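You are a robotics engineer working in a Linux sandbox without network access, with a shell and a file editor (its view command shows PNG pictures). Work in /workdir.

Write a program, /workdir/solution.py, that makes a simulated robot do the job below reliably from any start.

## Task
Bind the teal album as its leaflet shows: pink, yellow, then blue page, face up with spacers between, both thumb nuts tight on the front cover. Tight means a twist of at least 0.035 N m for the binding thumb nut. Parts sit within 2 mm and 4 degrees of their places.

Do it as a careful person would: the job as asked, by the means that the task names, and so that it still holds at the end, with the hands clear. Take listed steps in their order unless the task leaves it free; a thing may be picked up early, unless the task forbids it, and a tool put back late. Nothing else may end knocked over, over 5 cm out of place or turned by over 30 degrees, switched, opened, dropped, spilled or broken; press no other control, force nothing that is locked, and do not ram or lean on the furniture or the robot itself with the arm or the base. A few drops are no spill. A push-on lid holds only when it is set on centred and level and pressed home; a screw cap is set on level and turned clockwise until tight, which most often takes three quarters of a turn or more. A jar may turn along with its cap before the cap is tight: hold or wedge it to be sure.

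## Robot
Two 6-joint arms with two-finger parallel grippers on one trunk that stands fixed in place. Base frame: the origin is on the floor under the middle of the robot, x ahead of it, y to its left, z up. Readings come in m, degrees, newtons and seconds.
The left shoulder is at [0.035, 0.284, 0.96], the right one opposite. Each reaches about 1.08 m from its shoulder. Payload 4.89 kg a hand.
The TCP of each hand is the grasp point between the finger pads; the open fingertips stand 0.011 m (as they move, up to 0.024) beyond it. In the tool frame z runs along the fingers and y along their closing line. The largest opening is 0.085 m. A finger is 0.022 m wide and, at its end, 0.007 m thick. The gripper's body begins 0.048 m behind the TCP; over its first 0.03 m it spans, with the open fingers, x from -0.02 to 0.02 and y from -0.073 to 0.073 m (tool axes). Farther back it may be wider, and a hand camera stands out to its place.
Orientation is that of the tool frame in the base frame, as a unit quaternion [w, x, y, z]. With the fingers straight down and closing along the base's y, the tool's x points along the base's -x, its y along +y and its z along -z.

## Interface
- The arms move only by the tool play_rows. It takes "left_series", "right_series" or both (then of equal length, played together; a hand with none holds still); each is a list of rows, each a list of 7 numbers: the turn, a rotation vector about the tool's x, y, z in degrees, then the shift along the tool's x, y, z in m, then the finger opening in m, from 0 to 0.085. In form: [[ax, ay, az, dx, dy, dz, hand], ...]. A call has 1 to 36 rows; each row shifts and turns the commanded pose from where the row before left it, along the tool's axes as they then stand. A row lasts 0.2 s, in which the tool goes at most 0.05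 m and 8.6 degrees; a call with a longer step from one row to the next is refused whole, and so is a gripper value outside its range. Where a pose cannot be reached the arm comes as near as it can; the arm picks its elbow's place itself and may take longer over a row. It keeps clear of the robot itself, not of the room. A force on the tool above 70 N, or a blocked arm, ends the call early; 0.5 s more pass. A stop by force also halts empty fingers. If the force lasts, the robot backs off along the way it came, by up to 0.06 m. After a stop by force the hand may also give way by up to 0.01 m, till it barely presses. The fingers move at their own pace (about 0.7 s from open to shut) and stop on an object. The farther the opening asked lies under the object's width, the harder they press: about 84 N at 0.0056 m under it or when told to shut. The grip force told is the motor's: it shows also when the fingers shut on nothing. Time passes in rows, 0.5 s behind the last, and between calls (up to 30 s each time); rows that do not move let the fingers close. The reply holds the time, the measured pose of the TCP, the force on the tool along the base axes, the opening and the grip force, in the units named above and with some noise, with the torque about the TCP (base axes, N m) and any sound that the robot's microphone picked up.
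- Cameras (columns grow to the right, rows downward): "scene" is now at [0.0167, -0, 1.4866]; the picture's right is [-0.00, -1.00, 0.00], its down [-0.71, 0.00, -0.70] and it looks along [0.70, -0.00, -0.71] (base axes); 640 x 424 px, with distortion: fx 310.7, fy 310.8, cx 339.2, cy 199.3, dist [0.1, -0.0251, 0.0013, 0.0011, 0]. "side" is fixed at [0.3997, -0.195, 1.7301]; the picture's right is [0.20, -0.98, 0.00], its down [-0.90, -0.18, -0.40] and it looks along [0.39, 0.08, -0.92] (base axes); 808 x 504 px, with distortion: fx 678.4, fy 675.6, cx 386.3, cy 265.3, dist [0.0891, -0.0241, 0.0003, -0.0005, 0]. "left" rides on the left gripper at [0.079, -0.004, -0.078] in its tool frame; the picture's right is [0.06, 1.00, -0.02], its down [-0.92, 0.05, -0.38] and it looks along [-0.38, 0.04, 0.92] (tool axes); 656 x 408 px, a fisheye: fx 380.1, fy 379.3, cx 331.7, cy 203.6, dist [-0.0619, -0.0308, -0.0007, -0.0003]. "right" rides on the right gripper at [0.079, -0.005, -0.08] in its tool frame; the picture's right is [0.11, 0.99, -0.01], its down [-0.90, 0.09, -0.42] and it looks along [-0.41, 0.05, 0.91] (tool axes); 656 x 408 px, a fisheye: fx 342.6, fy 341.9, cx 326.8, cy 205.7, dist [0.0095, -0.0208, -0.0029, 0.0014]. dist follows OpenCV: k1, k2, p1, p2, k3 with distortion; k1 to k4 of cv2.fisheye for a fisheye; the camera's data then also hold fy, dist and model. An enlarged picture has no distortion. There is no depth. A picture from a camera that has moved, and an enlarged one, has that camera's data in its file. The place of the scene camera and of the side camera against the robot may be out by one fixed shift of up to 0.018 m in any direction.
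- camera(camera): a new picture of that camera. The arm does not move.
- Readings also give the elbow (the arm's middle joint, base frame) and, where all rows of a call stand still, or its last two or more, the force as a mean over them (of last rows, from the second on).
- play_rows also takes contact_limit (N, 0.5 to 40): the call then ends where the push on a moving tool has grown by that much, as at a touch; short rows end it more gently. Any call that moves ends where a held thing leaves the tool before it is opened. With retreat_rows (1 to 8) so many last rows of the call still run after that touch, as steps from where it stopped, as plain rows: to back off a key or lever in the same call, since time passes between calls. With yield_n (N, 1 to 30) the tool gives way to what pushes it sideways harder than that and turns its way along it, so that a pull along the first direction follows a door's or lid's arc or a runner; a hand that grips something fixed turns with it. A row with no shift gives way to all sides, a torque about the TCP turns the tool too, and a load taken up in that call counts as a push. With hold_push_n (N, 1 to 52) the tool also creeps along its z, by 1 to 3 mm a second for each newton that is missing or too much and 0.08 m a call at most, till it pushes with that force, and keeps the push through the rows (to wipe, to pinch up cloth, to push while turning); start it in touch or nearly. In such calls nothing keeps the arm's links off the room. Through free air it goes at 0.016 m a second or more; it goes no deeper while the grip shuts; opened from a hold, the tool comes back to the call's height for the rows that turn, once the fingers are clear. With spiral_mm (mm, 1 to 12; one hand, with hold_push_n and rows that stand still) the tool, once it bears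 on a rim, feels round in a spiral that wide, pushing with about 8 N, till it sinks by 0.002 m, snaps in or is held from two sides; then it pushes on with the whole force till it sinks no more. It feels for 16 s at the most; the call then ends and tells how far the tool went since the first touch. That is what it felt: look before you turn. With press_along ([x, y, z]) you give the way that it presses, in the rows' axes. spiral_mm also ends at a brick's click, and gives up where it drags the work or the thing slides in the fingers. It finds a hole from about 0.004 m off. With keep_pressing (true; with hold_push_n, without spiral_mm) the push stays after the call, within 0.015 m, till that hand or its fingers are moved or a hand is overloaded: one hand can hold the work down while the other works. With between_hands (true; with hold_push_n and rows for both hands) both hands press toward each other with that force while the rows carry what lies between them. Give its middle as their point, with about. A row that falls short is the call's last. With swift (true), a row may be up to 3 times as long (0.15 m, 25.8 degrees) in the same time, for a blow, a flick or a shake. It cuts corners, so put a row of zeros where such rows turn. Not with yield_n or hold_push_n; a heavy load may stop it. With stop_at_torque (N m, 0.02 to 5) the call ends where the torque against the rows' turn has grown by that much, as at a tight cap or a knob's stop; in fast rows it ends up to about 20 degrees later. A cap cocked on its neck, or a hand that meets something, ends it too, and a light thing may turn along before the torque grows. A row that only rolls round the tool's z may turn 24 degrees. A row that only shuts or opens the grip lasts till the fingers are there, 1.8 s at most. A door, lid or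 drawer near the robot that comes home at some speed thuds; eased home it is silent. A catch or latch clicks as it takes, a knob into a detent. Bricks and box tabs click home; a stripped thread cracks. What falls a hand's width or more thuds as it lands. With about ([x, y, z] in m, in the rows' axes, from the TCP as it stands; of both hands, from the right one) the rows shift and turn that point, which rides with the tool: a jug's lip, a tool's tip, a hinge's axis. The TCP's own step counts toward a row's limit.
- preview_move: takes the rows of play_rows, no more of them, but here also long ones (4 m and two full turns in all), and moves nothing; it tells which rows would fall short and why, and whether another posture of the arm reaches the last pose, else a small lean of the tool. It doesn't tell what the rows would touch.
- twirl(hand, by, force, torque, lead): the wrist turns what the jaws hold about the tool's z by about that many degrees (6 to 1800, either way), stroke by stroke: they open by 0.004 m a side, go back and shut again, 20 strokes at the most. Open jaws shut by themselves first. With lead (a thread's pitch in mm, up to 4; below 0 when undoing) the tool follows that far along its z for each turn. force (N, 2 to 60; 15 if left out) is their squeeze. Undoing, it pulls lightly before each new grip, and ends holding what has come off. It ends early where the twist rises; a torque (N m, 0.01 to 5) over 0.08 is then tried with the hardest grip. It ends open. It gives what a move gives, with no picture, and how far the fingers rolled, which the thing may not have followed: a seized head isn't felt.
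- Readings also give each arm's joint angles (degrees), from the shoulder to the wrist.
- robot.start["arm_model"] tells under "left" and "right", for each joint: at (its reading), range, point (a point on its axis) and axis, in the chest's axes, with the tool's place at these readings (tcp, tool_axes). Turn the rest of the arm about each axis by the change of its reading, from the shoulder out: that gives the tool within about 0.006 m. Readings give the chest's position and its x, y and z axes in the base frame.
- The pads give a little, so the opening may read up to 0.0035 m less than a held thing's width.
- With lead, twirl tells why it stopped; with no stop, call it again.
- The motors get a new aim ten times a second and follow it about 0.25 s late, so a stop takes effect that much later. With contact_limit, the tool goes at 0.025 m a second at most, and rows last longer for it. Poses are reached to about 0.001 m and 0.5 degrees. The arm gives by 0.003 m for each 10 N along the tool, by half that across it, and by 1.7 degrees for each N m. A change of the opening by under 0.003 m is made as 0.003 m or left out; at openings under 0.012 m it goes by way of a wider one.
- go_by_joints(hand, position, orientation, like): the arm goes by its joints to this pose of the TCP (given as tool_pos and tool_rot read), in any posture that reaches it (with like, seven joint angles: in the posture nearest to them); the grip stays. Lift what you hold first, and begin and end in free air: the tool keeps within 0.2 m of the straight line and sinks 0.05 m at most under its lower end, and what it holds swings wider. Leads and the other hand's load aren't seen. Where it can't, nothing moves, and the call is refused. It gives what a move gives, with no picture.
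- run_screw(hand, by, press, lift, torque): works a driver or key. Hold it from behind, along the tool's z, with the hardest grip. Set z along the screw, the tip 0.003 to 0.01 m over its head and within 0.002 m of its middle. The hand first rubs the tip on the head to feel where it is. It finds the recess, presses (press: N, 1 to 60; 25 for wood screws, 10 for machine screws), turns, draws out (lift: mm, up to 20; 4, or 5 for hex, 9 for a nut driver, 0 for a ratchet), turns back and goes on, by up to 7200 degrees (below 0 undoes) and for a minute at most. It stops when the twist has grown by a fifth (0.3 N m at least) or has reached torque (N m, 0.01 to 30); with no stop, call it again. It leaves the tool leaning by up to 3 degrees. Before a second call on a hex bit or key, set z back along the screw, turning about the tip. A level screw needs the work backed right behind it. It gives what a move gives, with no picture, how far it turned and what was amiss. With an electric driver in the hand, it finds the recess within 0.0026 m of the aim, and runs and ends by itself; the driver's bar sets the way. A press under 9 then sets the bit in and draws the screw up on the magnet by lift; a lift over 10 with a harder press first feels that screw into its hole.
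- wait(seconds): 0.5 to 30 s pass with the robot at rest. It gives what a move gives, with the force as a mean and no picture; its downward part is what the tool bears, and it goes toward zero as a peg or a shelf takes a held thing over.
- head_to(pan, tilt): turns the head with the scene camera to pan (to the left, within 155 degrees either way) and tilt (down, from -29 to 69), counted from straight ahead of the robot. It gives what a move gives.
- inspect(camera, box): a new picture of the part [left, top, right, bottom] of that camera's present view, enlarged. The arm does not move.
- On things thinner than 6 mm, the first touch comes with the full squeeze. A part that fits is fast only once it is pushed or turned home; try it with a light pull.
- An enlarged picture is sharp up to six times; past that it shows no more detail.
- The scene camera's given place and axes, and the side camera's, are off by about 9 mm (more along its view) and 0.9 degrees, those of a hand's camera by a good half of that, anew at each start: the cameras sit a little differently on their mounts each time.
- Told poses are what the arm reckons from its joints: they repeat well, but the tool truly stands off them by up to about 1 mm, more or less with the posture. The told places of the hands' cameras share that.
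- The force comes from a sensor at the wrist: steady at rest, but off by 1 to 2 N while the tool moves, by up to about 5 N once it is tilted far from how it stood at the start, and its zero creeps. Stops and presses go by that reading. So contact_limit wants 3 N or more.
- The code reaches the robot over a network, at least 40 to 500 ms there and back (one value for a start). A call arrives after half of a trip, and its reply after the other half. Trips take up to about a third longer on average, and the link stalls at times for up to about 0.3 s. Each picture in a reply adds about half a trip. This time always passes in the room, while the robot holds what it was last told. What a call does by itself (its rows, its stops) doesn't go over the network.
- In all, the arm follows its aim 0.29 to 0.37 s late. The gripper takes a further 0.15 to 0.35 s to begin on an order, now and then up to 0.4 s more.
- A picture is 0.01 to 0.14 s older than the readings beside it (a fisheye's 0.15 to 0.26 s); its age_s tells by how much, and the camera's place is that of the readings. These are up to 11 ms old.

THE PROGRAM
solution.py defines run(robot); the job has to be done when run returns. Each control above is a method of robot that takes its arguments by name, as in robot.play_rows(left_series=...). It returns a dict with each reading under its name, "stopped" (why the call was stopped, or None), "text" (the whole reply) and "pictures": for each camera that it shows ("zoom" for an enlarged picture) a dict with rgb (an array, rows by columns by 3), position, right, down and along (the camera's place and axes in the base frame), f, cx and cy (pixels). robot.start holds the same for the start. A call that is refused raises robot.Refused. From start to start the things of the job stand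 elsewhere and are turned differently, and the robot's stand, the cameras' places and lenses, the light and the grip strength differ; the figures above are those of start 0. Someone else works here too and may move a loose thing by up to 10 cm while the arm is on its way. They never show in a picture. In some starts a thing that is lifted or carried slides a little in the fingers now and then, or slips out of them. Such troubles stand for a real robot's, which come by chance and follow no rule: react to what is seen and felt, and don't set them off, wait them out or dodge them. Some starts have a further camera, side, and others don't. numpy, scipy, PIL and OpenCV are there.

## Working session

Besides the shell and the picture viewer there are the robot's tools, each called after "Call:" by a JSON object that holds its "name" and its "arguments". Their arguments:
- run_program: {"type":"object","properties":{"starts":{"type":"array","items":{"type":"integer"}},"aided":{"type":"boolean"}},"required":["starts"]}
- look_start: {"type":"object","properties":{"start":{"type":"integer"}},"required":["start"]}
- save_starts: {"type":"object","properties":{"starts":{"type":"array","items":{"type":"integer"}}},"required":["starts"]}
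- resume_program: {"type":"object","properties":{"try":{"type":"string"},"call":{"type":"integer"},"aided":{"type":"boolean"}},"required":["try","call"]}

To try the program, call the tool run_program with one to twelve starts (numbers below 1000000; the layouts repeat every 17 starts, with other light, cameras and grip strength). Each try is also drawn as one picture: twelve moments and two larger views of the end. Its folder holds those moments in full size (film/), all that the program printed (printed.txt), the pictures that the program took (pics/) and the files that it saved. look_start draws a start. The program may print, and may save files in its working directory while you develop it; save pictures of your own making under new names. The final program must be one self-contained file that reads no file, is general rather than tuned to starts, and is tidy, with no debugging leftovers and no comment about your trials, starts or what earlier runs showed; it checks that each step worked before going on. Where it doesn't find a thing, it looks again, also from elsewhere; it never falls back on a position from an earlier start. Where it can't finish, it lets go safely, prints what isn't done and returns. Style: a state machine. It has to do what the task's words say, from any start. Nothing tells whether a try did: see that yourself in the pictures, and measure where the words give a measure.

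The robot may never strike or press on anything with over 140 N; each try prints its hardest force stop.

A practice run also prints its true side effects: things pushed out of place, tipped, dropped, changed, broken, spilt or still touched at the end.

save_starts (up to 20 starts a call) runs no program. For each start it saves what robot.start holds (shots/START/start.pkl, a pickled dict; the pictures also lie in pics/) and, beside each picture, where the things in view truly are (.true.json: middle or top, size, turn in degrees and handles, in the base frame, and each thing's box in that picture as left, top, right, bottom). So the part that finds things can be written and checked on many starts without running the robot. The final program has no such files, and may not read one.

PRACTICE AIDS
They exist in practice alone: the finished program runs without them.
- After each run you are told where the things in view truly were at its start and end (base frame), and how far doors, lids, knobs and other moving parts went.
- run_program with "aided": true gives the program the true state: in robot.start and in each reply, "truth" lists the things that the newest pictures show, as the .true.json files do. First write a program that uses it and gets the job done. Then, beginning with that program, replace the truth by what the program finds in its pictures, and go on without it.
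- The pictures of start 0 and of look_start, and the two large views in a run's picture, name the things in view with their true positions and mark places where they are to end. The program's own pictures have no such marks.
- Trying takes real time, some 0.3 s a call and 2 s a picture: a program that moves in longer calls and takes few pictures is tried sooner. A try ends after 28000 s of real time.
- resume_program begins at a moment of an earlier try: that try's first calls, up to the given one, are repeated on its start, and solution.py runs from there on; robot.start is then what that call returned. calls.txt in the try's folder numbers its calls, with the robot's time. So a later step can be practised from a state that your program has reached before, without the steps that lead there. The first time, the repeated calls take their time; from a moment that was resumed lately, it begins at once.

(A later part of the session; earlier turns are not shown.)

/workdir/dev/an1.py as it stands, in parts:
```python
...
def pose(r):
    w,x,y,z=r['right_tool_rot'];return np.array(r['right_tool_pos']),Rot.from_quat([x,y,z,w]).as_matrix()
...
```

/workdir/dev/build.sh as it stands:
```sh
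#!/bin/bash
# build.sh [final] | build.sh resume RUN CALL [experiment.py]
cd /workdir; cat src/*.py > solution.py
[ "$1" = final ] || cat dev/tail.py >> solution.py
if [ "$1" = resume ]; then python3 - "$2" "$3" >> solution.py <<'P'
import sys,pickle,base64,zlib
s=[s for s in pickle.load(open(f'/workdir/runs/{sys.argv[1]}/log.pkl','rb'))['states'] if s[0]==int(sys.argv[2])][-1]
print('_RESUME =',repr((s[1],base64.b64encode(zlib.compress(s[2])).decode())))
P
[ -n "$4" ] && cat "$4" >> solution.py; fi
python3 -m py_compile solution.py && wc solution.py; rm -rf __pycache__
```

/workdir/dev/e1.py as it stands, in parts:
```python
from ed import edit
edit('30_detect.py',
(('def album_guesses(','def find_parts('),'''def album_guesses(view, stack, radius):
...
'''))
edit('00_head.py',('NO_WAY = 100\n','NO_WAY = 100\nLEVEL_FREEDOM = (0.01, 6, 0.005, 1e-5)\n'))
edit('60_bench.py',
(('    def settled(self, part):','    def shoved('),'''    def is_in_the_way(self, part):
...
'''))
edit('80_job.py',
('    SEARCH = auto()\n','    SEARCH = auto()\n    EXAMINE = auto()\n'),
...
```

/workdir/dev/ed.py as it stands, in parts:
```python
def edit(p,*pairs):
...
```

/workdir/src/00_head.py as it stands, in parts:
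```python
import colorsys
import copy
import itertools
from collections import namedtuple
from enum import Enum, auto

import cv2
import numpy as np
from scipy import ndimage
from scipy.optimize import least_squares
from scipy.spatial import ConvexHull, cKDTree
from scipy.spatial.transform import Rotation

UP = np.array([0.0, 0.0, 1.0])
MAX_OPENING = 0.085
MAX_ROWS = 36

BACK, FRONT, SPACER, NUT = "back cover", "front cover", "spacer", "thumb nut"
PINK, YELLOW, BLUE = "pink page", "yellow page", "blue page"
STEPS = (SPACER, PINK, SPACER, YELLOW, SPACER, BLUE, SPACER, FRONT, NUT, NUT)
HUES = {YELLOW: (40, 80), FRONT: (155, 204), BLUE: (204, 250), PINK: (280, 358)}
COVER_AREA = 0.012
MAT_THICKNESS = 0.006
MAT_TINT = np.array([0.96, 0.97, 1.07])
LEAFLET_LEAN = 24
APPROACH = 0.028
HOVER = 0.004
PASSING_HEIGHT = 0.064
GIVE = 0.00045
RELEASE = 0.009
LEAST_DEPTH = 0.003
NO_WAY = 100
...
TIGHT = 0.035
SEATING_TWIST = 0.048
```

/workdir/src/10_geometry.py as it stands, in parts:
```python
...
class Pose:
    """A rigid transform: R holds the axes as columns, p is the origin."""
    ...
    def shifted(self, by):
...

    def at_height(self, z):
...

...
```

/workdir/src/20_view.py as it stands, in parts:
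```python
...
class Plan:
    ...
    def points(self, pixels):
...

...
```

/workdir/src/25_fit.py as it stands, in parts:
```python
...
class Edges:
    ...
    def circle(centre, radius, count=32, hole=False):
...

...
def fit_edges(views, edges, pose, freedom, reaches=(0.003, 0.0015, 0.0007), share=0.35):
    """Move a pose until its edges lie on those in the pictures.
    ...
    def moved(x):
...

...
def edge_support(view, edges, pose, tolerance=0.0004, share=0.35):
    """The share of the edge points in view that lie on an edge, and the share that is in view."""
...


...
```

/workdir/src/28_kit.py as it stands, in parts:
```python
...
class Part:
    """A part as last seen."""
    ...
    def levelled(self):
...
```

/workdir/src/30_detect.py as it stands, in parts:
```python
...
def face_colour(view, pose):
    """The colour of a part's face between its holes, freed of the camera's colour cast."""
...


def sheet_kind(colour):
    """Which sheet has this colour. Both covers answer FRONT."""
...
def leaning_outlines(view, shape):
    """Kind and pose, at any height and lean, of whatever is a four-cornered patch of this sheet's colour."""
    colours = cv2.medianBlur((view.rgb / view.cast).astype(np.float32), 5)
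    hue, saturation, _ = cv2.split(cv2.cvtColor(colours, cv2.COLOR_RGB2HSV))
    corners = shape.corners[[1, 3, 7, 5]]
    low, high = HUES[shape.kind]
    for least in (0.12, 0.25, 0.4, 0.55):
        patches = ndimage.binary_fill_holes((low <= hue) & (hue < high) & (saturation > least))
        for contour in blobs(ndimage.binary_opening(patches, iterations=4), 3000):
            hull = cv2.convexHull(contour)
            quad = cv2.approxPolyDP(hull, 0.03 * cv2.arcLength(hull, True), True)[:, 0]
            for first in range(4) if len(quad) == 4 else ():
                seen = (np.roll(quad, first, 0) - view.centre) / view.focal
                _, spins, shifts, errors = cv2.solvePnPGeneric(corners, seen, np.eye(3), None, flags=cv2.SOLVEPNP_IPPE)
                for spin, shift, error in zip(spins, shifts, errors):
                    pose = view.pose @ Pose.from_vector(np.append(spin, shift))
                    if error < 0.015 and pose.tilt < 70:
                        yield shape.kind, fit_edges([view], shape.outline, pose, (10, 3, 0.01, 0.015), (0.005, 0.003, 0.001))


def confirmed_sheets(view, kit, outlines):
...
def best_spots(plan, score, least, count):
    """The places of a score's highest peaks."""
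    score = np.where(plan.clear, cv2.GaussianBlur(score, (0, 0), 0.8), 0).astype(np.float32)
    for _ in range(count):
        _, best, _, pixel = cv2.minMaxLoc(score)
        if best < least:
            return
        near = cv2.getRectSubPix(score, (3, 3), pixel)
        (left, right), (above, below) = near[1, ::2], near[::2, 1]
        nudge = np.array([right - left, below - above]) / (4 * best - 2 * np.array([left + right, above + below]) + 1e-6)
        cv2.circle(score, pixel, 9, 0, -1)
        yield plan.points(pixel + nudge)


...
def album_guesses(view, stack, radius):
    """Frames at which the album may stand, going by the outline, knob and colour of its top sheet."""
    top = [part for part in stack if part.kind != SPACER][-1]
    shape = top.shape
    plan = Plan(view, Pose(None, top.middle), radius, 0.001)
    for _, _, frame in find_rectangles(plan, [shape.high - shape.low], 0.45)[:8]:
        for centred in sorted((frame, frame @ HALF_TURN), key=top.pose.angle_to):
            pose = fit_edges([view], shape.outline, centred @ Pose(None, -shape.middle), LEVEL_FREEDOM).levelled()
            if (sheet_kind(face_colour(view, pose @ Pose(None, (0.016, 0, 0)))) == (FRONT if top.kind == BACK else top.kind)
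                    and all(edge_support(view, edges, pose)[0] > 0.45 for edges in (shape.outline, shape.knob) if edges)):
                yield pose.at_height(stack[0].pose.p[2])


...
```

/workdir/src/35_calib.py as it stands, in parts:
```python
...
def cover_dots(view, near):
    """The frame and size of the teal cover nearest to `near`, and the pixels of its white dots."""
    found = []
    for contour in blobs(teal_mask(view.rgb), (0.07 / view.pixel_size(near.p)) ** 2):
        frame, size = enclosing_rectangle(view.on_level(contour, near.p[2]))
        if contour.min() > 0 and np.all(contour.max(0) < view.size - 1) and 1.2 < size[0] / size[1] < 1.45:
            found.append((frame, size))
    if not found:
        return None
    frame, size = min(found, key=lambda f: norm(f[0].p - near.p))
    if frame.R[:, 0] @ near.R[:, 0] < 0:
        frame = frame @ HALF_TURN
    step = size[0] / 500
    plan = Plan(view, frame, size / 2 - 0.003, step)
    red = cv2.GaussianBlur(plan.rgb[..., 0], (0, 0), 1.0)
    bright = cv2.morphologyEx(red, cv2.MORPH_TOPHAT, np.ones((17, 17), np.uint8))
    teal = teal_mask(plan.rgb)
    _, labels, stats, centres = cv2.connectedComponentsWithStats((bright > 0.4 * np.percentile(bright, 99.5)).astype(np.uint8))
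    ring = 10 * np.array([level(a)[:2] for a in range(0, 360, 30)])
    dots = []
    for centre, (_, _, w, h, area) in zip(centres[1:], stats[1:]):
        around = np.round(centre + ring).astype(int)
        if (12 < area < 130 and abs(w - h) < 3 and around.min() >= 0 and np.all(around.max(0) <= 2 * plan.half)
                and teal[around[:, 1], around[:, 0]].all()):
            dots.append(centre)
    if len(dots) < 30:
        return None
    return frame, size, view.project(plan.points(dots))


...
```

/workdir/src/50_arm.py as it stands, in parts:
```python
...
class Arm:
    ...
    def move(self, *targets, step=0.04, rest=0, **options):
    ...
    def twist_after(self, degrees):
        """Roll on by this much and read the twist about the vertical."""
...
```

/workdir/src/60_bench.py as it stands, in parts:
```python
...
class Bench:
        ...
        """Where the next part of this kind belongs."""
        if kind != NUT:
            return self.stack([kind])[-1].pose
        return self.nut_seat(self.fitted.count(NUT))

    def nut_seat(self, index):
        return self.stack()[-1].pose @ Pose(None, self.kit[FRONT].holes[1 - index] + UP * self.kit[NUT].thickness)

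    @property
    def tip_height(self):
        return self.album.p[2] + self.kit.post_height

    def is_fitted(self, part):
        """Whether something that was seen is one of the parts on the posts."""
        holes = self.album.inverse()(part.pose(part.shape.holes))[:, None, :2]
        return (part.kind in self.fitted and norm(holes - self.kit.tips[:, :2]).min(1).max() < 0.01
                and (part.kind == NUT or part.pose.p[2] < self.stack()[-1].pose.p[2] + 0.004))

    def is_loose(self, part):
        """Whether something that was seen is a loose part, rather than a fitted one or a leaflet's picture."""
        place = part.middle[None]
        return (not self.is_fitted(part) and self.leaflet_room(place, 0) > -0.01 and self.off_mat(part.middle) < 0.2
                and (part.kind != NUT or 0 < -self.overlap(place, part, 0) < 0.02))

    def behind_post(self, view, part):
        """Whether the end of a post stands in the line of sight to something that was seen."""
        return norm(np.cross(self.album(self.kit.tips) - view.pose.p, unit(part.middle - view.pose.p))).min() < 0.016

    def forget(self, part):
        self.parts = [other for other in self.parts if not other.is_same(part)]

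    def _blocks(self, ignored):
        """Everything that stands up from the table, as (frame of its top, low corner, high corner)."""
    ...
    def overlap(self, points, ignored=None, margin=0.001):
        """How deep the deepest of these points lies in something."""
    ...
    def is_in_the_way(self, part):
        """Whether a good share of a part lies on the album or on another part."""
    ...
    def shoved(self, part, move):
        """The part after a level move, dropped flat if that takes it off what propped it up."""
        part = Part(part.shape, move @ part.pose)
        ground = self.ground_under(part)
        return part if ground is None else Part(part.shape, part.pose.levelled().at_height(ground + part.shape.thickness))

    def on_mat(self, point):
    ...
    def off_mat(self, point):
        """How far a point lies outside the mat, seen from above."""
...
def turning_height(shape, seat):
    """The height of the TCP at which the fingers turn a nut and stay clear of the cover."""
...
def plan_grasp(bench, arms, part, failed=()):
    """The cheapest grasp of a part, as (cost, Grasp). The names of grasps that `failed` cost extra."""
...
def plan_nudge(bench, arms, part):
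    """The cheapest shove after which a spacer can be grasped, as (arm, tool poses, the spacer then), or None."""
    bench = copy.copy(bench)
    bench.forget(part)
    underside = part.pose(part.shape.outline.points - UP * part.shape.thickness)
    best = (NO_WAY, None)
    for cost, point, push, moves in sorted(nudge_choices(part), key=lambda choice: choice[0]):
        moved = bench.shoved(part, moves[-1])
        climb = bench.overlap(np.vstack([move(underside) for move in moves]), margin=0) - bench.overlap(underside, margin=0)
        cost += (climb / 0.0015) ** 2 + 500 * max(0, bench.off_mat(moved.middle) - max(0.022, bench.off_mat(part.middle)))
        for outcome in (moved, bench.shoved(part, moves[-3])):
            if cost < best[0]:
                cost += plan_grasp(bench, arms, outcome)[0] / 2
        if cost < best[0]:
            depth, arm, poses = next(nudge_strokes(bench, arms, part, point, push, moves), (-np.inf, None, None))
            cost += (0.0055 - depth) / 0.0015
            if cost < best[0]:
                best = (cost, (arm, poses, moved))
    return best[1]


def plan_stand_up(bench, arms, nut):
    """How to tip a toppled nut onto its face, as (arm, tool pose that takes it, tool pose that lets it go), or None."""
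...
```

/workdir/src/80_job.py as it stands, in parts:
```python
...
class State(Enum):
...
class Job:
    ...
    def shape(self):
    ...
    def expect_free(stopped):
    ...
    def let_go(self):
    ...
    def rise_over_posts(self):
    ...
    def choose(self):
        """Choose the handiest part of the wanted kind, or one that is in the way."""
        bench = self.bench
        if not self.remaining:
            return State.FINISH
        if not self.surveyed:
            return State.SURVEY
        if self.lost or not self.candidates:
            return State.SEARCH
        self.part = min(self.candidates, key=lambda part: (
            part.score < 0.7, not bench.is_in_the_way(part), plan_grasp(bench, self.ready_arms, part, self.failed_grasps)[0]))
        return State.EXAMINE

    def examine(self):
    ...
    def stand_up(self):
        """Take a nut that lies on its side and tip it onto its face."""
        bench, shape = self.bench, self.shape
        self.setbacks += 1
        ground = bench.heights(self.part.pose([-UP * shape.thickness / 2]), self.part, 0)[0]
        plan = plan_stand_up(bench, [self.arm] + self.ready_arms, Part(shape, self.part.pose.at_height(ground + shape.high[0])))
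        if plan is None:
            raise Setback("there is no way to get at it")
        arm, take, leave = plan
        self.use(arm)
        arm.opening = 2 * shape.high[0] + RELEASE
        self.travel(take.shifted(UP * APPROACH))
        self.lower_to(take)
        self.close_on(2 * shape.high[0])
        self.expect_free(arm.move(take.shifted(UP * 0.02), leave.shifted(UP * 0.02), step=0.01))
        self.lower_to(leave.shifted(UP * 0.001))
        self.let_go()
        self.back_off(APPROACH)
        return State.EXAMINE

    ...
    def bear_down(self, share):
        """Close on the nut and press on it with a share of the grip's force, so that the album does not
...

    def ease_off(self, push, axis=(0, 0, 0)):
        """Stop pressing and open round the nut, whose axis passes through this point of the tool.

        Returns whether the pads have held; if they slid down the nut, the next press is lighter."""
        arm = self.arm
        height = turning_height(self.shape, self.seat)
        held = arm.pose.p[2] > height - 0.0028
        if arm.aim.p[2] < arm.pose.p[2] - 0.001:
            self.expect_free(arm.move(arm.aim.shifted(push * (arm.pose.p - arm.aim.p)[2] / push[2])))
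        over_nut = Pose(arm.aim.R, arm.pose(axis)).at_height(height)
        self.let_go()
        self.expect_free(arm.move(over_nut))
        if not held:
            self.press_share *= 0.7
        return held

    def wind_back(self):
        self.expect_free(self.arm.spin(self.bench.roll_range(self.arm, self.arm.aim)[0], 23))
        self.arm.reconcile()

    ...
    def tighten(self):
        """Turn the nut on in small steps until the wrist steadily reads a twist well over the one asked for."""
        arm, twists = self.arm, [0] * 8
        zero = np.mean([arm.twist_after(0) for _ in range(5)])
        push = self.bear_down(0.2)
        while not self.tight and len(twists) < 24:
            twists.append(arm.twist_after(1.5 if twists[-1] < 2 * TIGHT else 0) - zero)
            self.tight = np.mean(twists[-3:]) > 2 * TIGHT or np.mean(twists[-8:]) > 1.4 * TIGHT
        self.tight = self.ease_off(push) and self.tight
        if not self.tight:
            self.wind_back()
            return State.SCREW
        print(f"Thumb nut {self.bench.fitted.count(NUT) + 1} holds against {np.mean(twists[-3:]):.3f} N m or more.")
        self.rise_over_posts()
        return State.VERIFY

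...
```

```bash
cd /workdir; grep -E "twist|TIGHTEN|MOUNT|FINISH" runs/023_start10/notes.txt | cut -c1-170; grep -E "twist|TIGHTEN|MOUNT|FINISH" runs/023_start24/notes.txt | cut -c1-170; cat dev/x3.py dev/x4.py
```

```text
#304 t705 cpu48 MOUNT thumb nut right w15.2 F[-0.58  0.1   0.26] hold [ 0.4  0.  16.1] tilt 0.2 album [760.2  64.1 739.8] -49.0
   > twist roll -5 150 sunk 0.5 [-2.14  1.18 10.56] [-0.5 -0.6 11.3] 0.01 84.6
   > twist roll -150 150 sunk 0.7 [-0.19 -0.13  9.35] [1.  2.1 8.1] 0.0 84.6
   > twist roll -150 150 sunk 0.4 [-0.63 -0.28  9.93] [0.5 0.  8.4] 0.01 84.7
   > twist roll -150 150 sunk 0.6 [ 0.05 -0.65  9.89] [ 0.5 -0.3  8.6] 0.01 84.9
   > twist roll -150 150 sunk 0.6 [-0.05 -0.46  9.38] [-2.7  1.1  8.5] 0.01 84.4
   > twist roll -150 150 sunk 0.7 [0.08 0.62 9.47] [-0.6 -1.1 10.8] 0.0 84.6
   > twist roll -150 150 sunk 0.6 [-0.4   0.07  9.59] [0.4 1.1 8.2] -0.01 84.2
   > twist roll -150 150 sunk 0.6 [-0.24  0.55  9.69] [-0.5 -0.1  8.4] 0.02 84.3
   > twist roll -150 150 sunk 0.6 [-0.17 -0.45 10.  ] [-2.  -0.7  8.8] 0.01 84.3
   > twist roll -150 -95 sunk 0.0 [-0.53 -0.15 10.16] [-0.1  0.9  1.2] -0.03 84.3
#387 t957 cpu49 TIGHTEN thumb nut right w24.1 F[-0.2  0.5 -0.1]
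   > twists 0.002 [0.05 0.05 0.07 0.07 0.06 0.06 0.06]
#419 t1006 cpu51 MOUNT thumb nut right w15.2 F[0.03 0.29 0.05] hold [ 0.6  0.1 15.9] tilt 0.1 album [757.   66.4 739.8] -50.2
   > twist roll 6 150 sunk 0.3 [-0.17  1.76 10.81] [-0.5 -0.3 11.4] 0.02 84.8
   > twist roll -150 150 sunk 0.5 [-0.47  1.27 10.17] [0.2 1.5 7.8] 0.01 84.7
   > twist roll -150 150 sunk 0.5 [-0.1   1.37  9.59] [0.6 1.6 8. ] 0.02 85.0
   > twist roll -150 150 sunk 1.0 [-0.43  1.25 10.09] [ 0.7 -0.2  9. ] 0.01 84.0
   > twist roll -150 150 sunk 0.7 [-0.84 -0.83  9.91] [0.1 0.4 9. ] 0.01 85.2
   > twist roll -150 150 sunk 0.8 [-0.89  1.97  9.93] [-2.1  1.5  8.8] 0.02 85.3
   > twist roll -150 150 sunk 0.7 [-0.49  1.15 10.1 ] [0.  0.1 9.3] -0.01 85.1
   > twist roll -150 150 sunk 0.5 [-0.31  1.61 10.48] [-0.1  0.2  8.6] 0.01 84.5
   > twist roll -150 150 sunk 0.6 [-1.42 -0.43 10.87] [-2.5 -0.4  9.6] 0.01 84.6
   > twist roll -150 -81 sunk 0.0 [0.07 1.4  9.59] [0.2 0.5 0.9] -0.04 84.9
#502 t1255 cpu53 TIGHTEN thumb nut right w24.1 F[-0.9  0.4  0.1]
   > twists -0.008 [0.05 0.05 0.05 0.05 0.06 0.06 0.21]
#522 t1280 cpu53 FINISH thumb nut right w85.2 F[0.08 0.37 1.46] album [755.8  64.9 739.8] -53.3
#289 t646 cpu34 MOUNT thumb nut left w15.1 F[0.01 0.71 0.67] hold [ 0.4 -0.  15.8] tilt 0.1 album [689.9 122.5 743.7] -37.2
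   > twist roll -15 150 sunk 0.4 [-0.36  0.3  12.76] [ 0.5  0.6 11. ] 0.02 55.7
   > twist roll -150 150 sunk 0.5 [ 0.09  0.15 11.73] [-0.2 -0.3 10.3] 0.02 54.9
   > twist roll -150 150 sunk 1.0 [-0.59  1.76 12.51] [-0.7  1.6 10.9] 0.01 55.6
   > twist roll -150 150 sunk 0.7 [-1.11  2.33 12.56] [-0.7 -0.3 10.9] 0.01 55.6
   > twist roll -150 150 sunk 0.9 [-0.38 -0.39 12.38] [ 0.2  0.  10. ] 0.0 56.0
   > twist roll -150 150 sunk 0.4 [-0.65  2.01 11.75] [-0.5  1.9 11. ] 0.0 55.4
   > twist roll -150 150 sunk 0.8 [-0.96  2.39 13.06] [-0.1 -0.6 10. ] 0.02 55.6
   > twist roll -150 150 sunk 0.9 [-0.14  2.22 10.2 ] [-0.2  0.4 10.3] 0.02 56.0
   > twist roll -150 150 sunk 0.9 [ 0.21  0.05 12.46] [-0.2 -0.1 10.7] 0.02 55.5
   > twist roll -150 -140 sunk -0.1 [-0.64  2.82 12.61] [0.5 0.4 2.2] -0.04 55.4
#372 t890 cpu36 TIGHTEN thumb nut left w23.5 F[-0.3  0.4  0.9]
   > twists -0.004 [0.05 0.05 0.07 0.04 0.04 0.05 0.05 0.07]
#406 t946 cpu39 MOUNT thumb nut right w15.1 F[-0.9  -0.28 -0.27] hold [-0.6  0.3 16.1] tilt 0.1 album [689.8 121.2 743.7] -38.0
   > twist roll -12 150 sunk 0.4 [-1.08 -1.24 11.04] [-3.  -1.7 12.3] 0.02 55.9
   > twist roll -150 150 sunk 0.6 [-1.08 -0.29 10.8 ] [-0.8  1.   8.7] 0.01 55.5
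   > twist roll -150 150 sunk 0.7 [-1.    0.84 10.15] [-1.1 -0.1  9. ] 0.02 55.7
   > twist roll -150 150 sunk 0.6 [-1.76  0.42  9.8 ] [-1.2  1.1  8.4] 0.02 56.1
   > twist roll -150 150 sunk 0.7 [-1.16  0.56  9.98] [-0.7 -0.8  8.6] 0.02 56.4
   > twist roll -150 150 sunk 0.7 [-1.12  0.84  9.37] [-1.5 -0.6  9. ] 0.02 55.8
   > twist roll -150 150 sunk 0.7 [-0.81  0.45  9.87] [-1.4  1.4  9. ] 0.02 55.4
   > twist roll -150 150 sunk 0.6 [-0.65  1.27  9.54] [-0.8 -0.2  8.9] 0.03 55.5
   > twist roll -150 150 sunk 0.5 [-0.75 -1.12  9.77] [-0.3 -0.9  8.7] 0.04 55.9
   > twist roll -150 -140 sunk -0.1 [-1.61  1.29 10.22] [-1.3  0.   0.7] -0.06 55.8
#489 t1195 cpu40 TIGHTEN thumb nut right w23.5 F[-0.6  0.1  0.6]
   > twists 0.004 [0.07 0.07 0.07 0.1 ]
#506 t1218 cpu40 FINISH thumb nut right w84.7 F[-0.68  1.5  -2.53] album [689.1 119.3 743.7] -38.8
def _x(job):
    job.tight=False; job.arm.squeeze=0
    return State.ALIGN
_EXPERIMENT=_x
def _x(job):
    job.tight=False; job.arm.squeeze=0; job.press_share=1; job.strokes=0
    st=State.ALIGN
    while st is not State.VERIFY: st=job.step(st)
    arm=job.arm
    job.tight=False
    print('v',job.verify(), job.bench.album.yaw); job.regrip(); job.screw(); print('t',job.tighten())
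    job.tight=False
    print('v',job.verify(), job.bench.album.yaw); job.regrip()
    for f in (12,25):
        arm.set_opening(0); push=arm.pressing(f); arm.move(arm.aim.shifted(push),rest=2)
        print('over',f,[float(arm.twist_after(3)) for _ in range(12)])
        job.ease_off(push)
    job.rise_over_posts(); job.tight=True; print('v',job.verify(), job.bench.album.yaw)
_EXPERIMENT=_x
```

```bash
cd /workdir/dev; python3 - <<'E'
from ed import edit
edit('80_job.py',
(('''        """Turn the nut on in small steps until''','''        self.tight = self.ease_off(push) and self.tight'''),
'''        """Turn the nut on to its stop in small steps. It is tight once the wrist steadily reads a twist
        well over the one asked for."""
        arm, twists = self.arm, [0] * 8
        zero = np.mean([arm.twist_after(0) for _ in range(5)])
        push = self.bear_down(0.2)
        for steps in range(1, 17):
            twists.append(arm.twist_after(1.5 if twists[-1] < STOP_TWIST else 0) - zero)
            self.tight = np.mean(twists[-3:]) > 2 * TIGHT or np.mean(twists[-8:]) > 1.4 * TIGHT
            if self.tight and (max(twists) >= STOP_TWIST or steps >= 12):
                break
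'''))
E
sed -n 556,582p ../src/80_job.py; cat ed.py
```

```text
        resisted = arm.spin(end, 8.4 if self.strokes < 7 else 3, arm.aim(axis), stop_at_torque=SEATING_TWIST)
        held = self.ease_off(push, axis)
        self.wind_back()
        return State.TIGHTEN if resisted or not held else State.SCREW

    def tighten(self):
        """Turn the nut on to its stop in small steps. It is tight once the wrist steadily reads a twist
        well over the one asked for."""
        arm, twists = self.arm, [0] * 8
        zero = np.mean([arm.twist_after(0) for _ in range(5)])
        push = self.bear_down(0.2)
        for steps in range(1, 17):
            twists.append(arm.twist_after(1.5 if twists[-1] < STOP_TWIST else 0) - zero)
            self.tight = np.mean(twists[-3:]) > 2 * TIGHT or np.mean(twists[-8:]) > 1.4 * TIGHT
            if self.tight and (max(twists) >= STOP_TWIST or steps >= 12):
                break
        self.tight = self.ease_off(push) and self.tight
        if not self.tight:
            self.wind_back()
            return State.SCREW
        print(f"Thumb nut {self.bench.fitted.count(NUT) + 1} holds against {np.mean(twists[-3:]):.3f} N m or more.")
        self.rise_over_posts()
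        return State.VERIFY

    def locate_album(self, view):
        """Follow small moves of the album by its posts or, once it is on, by the front cover."""
        bench = self.bench
def edit(p,*pairs):
    p='/workdir/src/'+p; s=open(p).read()
    for a,b in pairs:
        if isinstance(a,tuple):
            i=s.index(a[0]); j=s.index(a[1],i) if a[1] else len(s); s=s[:i]+b+s[j:]
        else:
            assert s.count(a)==1,(p,a,s.count(a)); s=s.replace(a,b)
    open(p,'w').write(s)
```

```bash
cd /workdir/dev; python3 - <<'E'
from ed import edit
edit('80_job.py',
(('''            self.tight = np.mean(twists[-3:])''','''        self.rise_over_posts()
        return State.VERIFY

    def locate'''),
'''            if self.pads_have_held and (np.mean(twists[-3:]) > 2 * TIGHT or np.mean(twists[-8:]) > 1.4 * TIGHT):
                self.tight = True
            if not self.pads_have_held or (self.tight and (max(twists) >= STOP_TWIST or steps >= 12)):
                break
        self.ease_off(push)
        if not self.tight:
            self.wind_back()
            return State.SCREW
        print(f"Thumb nut {self.bench.fitted.count(NUT) + 1} took a twist of {max(twists):.2f} N m.")
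'''),
(('''    def ease_off(self''','''    def wind_back'''),
'''    @property
    def pads_have_held(self):
        """Whether the fingers are still up on the nut, rather than down on the cover."""
        return self.arm.pose.p[2] > turning_height(self.shape, self.seat) - 0.0028

    def ease_off(self, push, axis=(0, 0, 0)):
        """Stop pressing and open round the nut, whose axis passes through this point of the tool."""
        arm = self.arm
        if not self.pads_have_held:
            self.press_share *= 0.7
        if arm.aim.p[2] < arm.pose.p[2] - 0.001:
            self.expect_free(arm.move(arm.aim.shifted(push * (arm.pose.p - arm.aim.p)[2] / push[2])))
        over_nut = Pose(arm.aim.R, arm.pose(axis)).at_height(turning_height(self.shape, self.seat))
        self.let_go()
        self.expect_free(arm.move(over_nut))

'''),
('''        held = self.ease_off(push, axis)
        self.wind_back()
        return State.TIGHTEN if resisted or not held else State.SCREW
''','''        seated = resisted or not self.pads_have_held
        self.ease_off(push, axis)
        self.wind_back()
        return State.TIGHTEN if seated else State.SCREW
'''),
('''        self.part = min(self.candidates, key=lambda part: (
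            part.score < 0.7, not bench.is_in_the_way(part), plan_grasp(bench, self.ready_arms, part, self.failed_grasps)[0]))
''','''        self.part = min(self.candidates, key=lambda part: (
            part.score < 0.7, not bench.is_in_the_way(part),
            plan_grasp(bench, self.ready_arms, part, self.failed_grasps)[0]))
'''),
('''        plan = plan_stand_up(bench, [self.arm] + self.ready_arms, Part(shape, self.part.pose.at_height(ground + shape.high[0])))
''','''        nut = Part(shape, self.part.pose.at_height(ground + shape.high[0]))
        plan = plan_stand_up(bench, [self.arm] + self.ready_arms, nut)
'''))
edit('00_head.py',("SEATING_TWIST = 0.048\n","SEATING_TWIST = 0.048\nSTOP_TWIST = 0.088\n"))
edit('30_detect.py',
('''                        yield shape.kind, fit_edges([view], shape.outline, pose, (10, 3, 0.01, 0.015), (0.005, 0.003, 0.001))
''','''                        yield shape.kind, fit_edges([view], shape.outline, pose, (10, 3, 0.01, 0.015),
                                                    (0.005, 0.003, 0.001))
'''),
('''        nudge = np.array([right - left, below - above]) / (4 * best - 2 * np.array([left + right, above + below]) + 1e-6)
        cv2.circle(score, pixel, 9, 0, -1)
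        yield plan.points(pixel + nudge)
''','''        curvature = 2 * best - np.array([left + right, above + below]) + 5e-7
        cv2.circle(score, pixel, 9, 0, -1)
        yield plan.points(pixel + np.array([right - left, below - above]) / (2 * curvature))
'''),
(('''            if (sheet_kind(face_colour(view, pose @ Pose(None, (0.016''','''                yield pose.at_height(stack'''),
'''            kind = sheet_kind(face_colour(view, pose @ Pose(None, (0.016, 0, 0))))
            supports = [edge_support(view, edges, pose)[0] for edges in (shape.outline, shape.knob) if edges]
            if kind == (FRONT if top.kind == BACK else top.kind) and min(supports) > 0.45:
'''))
edit('35_calib.py',('''    _, labels, stats, centres = cv2.connectedComponentsWithStats((bright > 0.4 * np.percentile(bright, 99.5)).astype(np.uint8))
''','''    spots = (bright > 0.4 * np.percentile(bright, 99.5)).astype(np.uint8)
    _, _, stats, centres = cv2.connectedComponentsWithStats(spots)
'''))
edit('60_bench.py',
('''        return part if ground is None else Part(part.shape, part.pose.levelled().at_height(ground + part.shape.thickness))
''','''        if ground is None:
            return part
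        return Part(part.shape, part.pose.levelled().at_height(ground + part.shape.thickness))
'''),
(('''        climb = bench.overlap(np.vstack([move(underside)''','''        for outcome in'''),
'''        swept = np.vstack([move(underside) for move in moves])
        climb = bench.overlap(swept, margin=0) - bench.overlap(underside, margin=0)
        straying = bench.off_mat(moved.middle) - max(0.022, bench.off_mat(part.middle))
        cost += (climb / 0.0015) ** 2 + 500 * max(0, straying)
'''))
E
awk 'length>120 {print FILENAME": "FNR": "length}' ../src/*.py; ./build.sh
```

```text
  2232  12817 108658 solution.py
```

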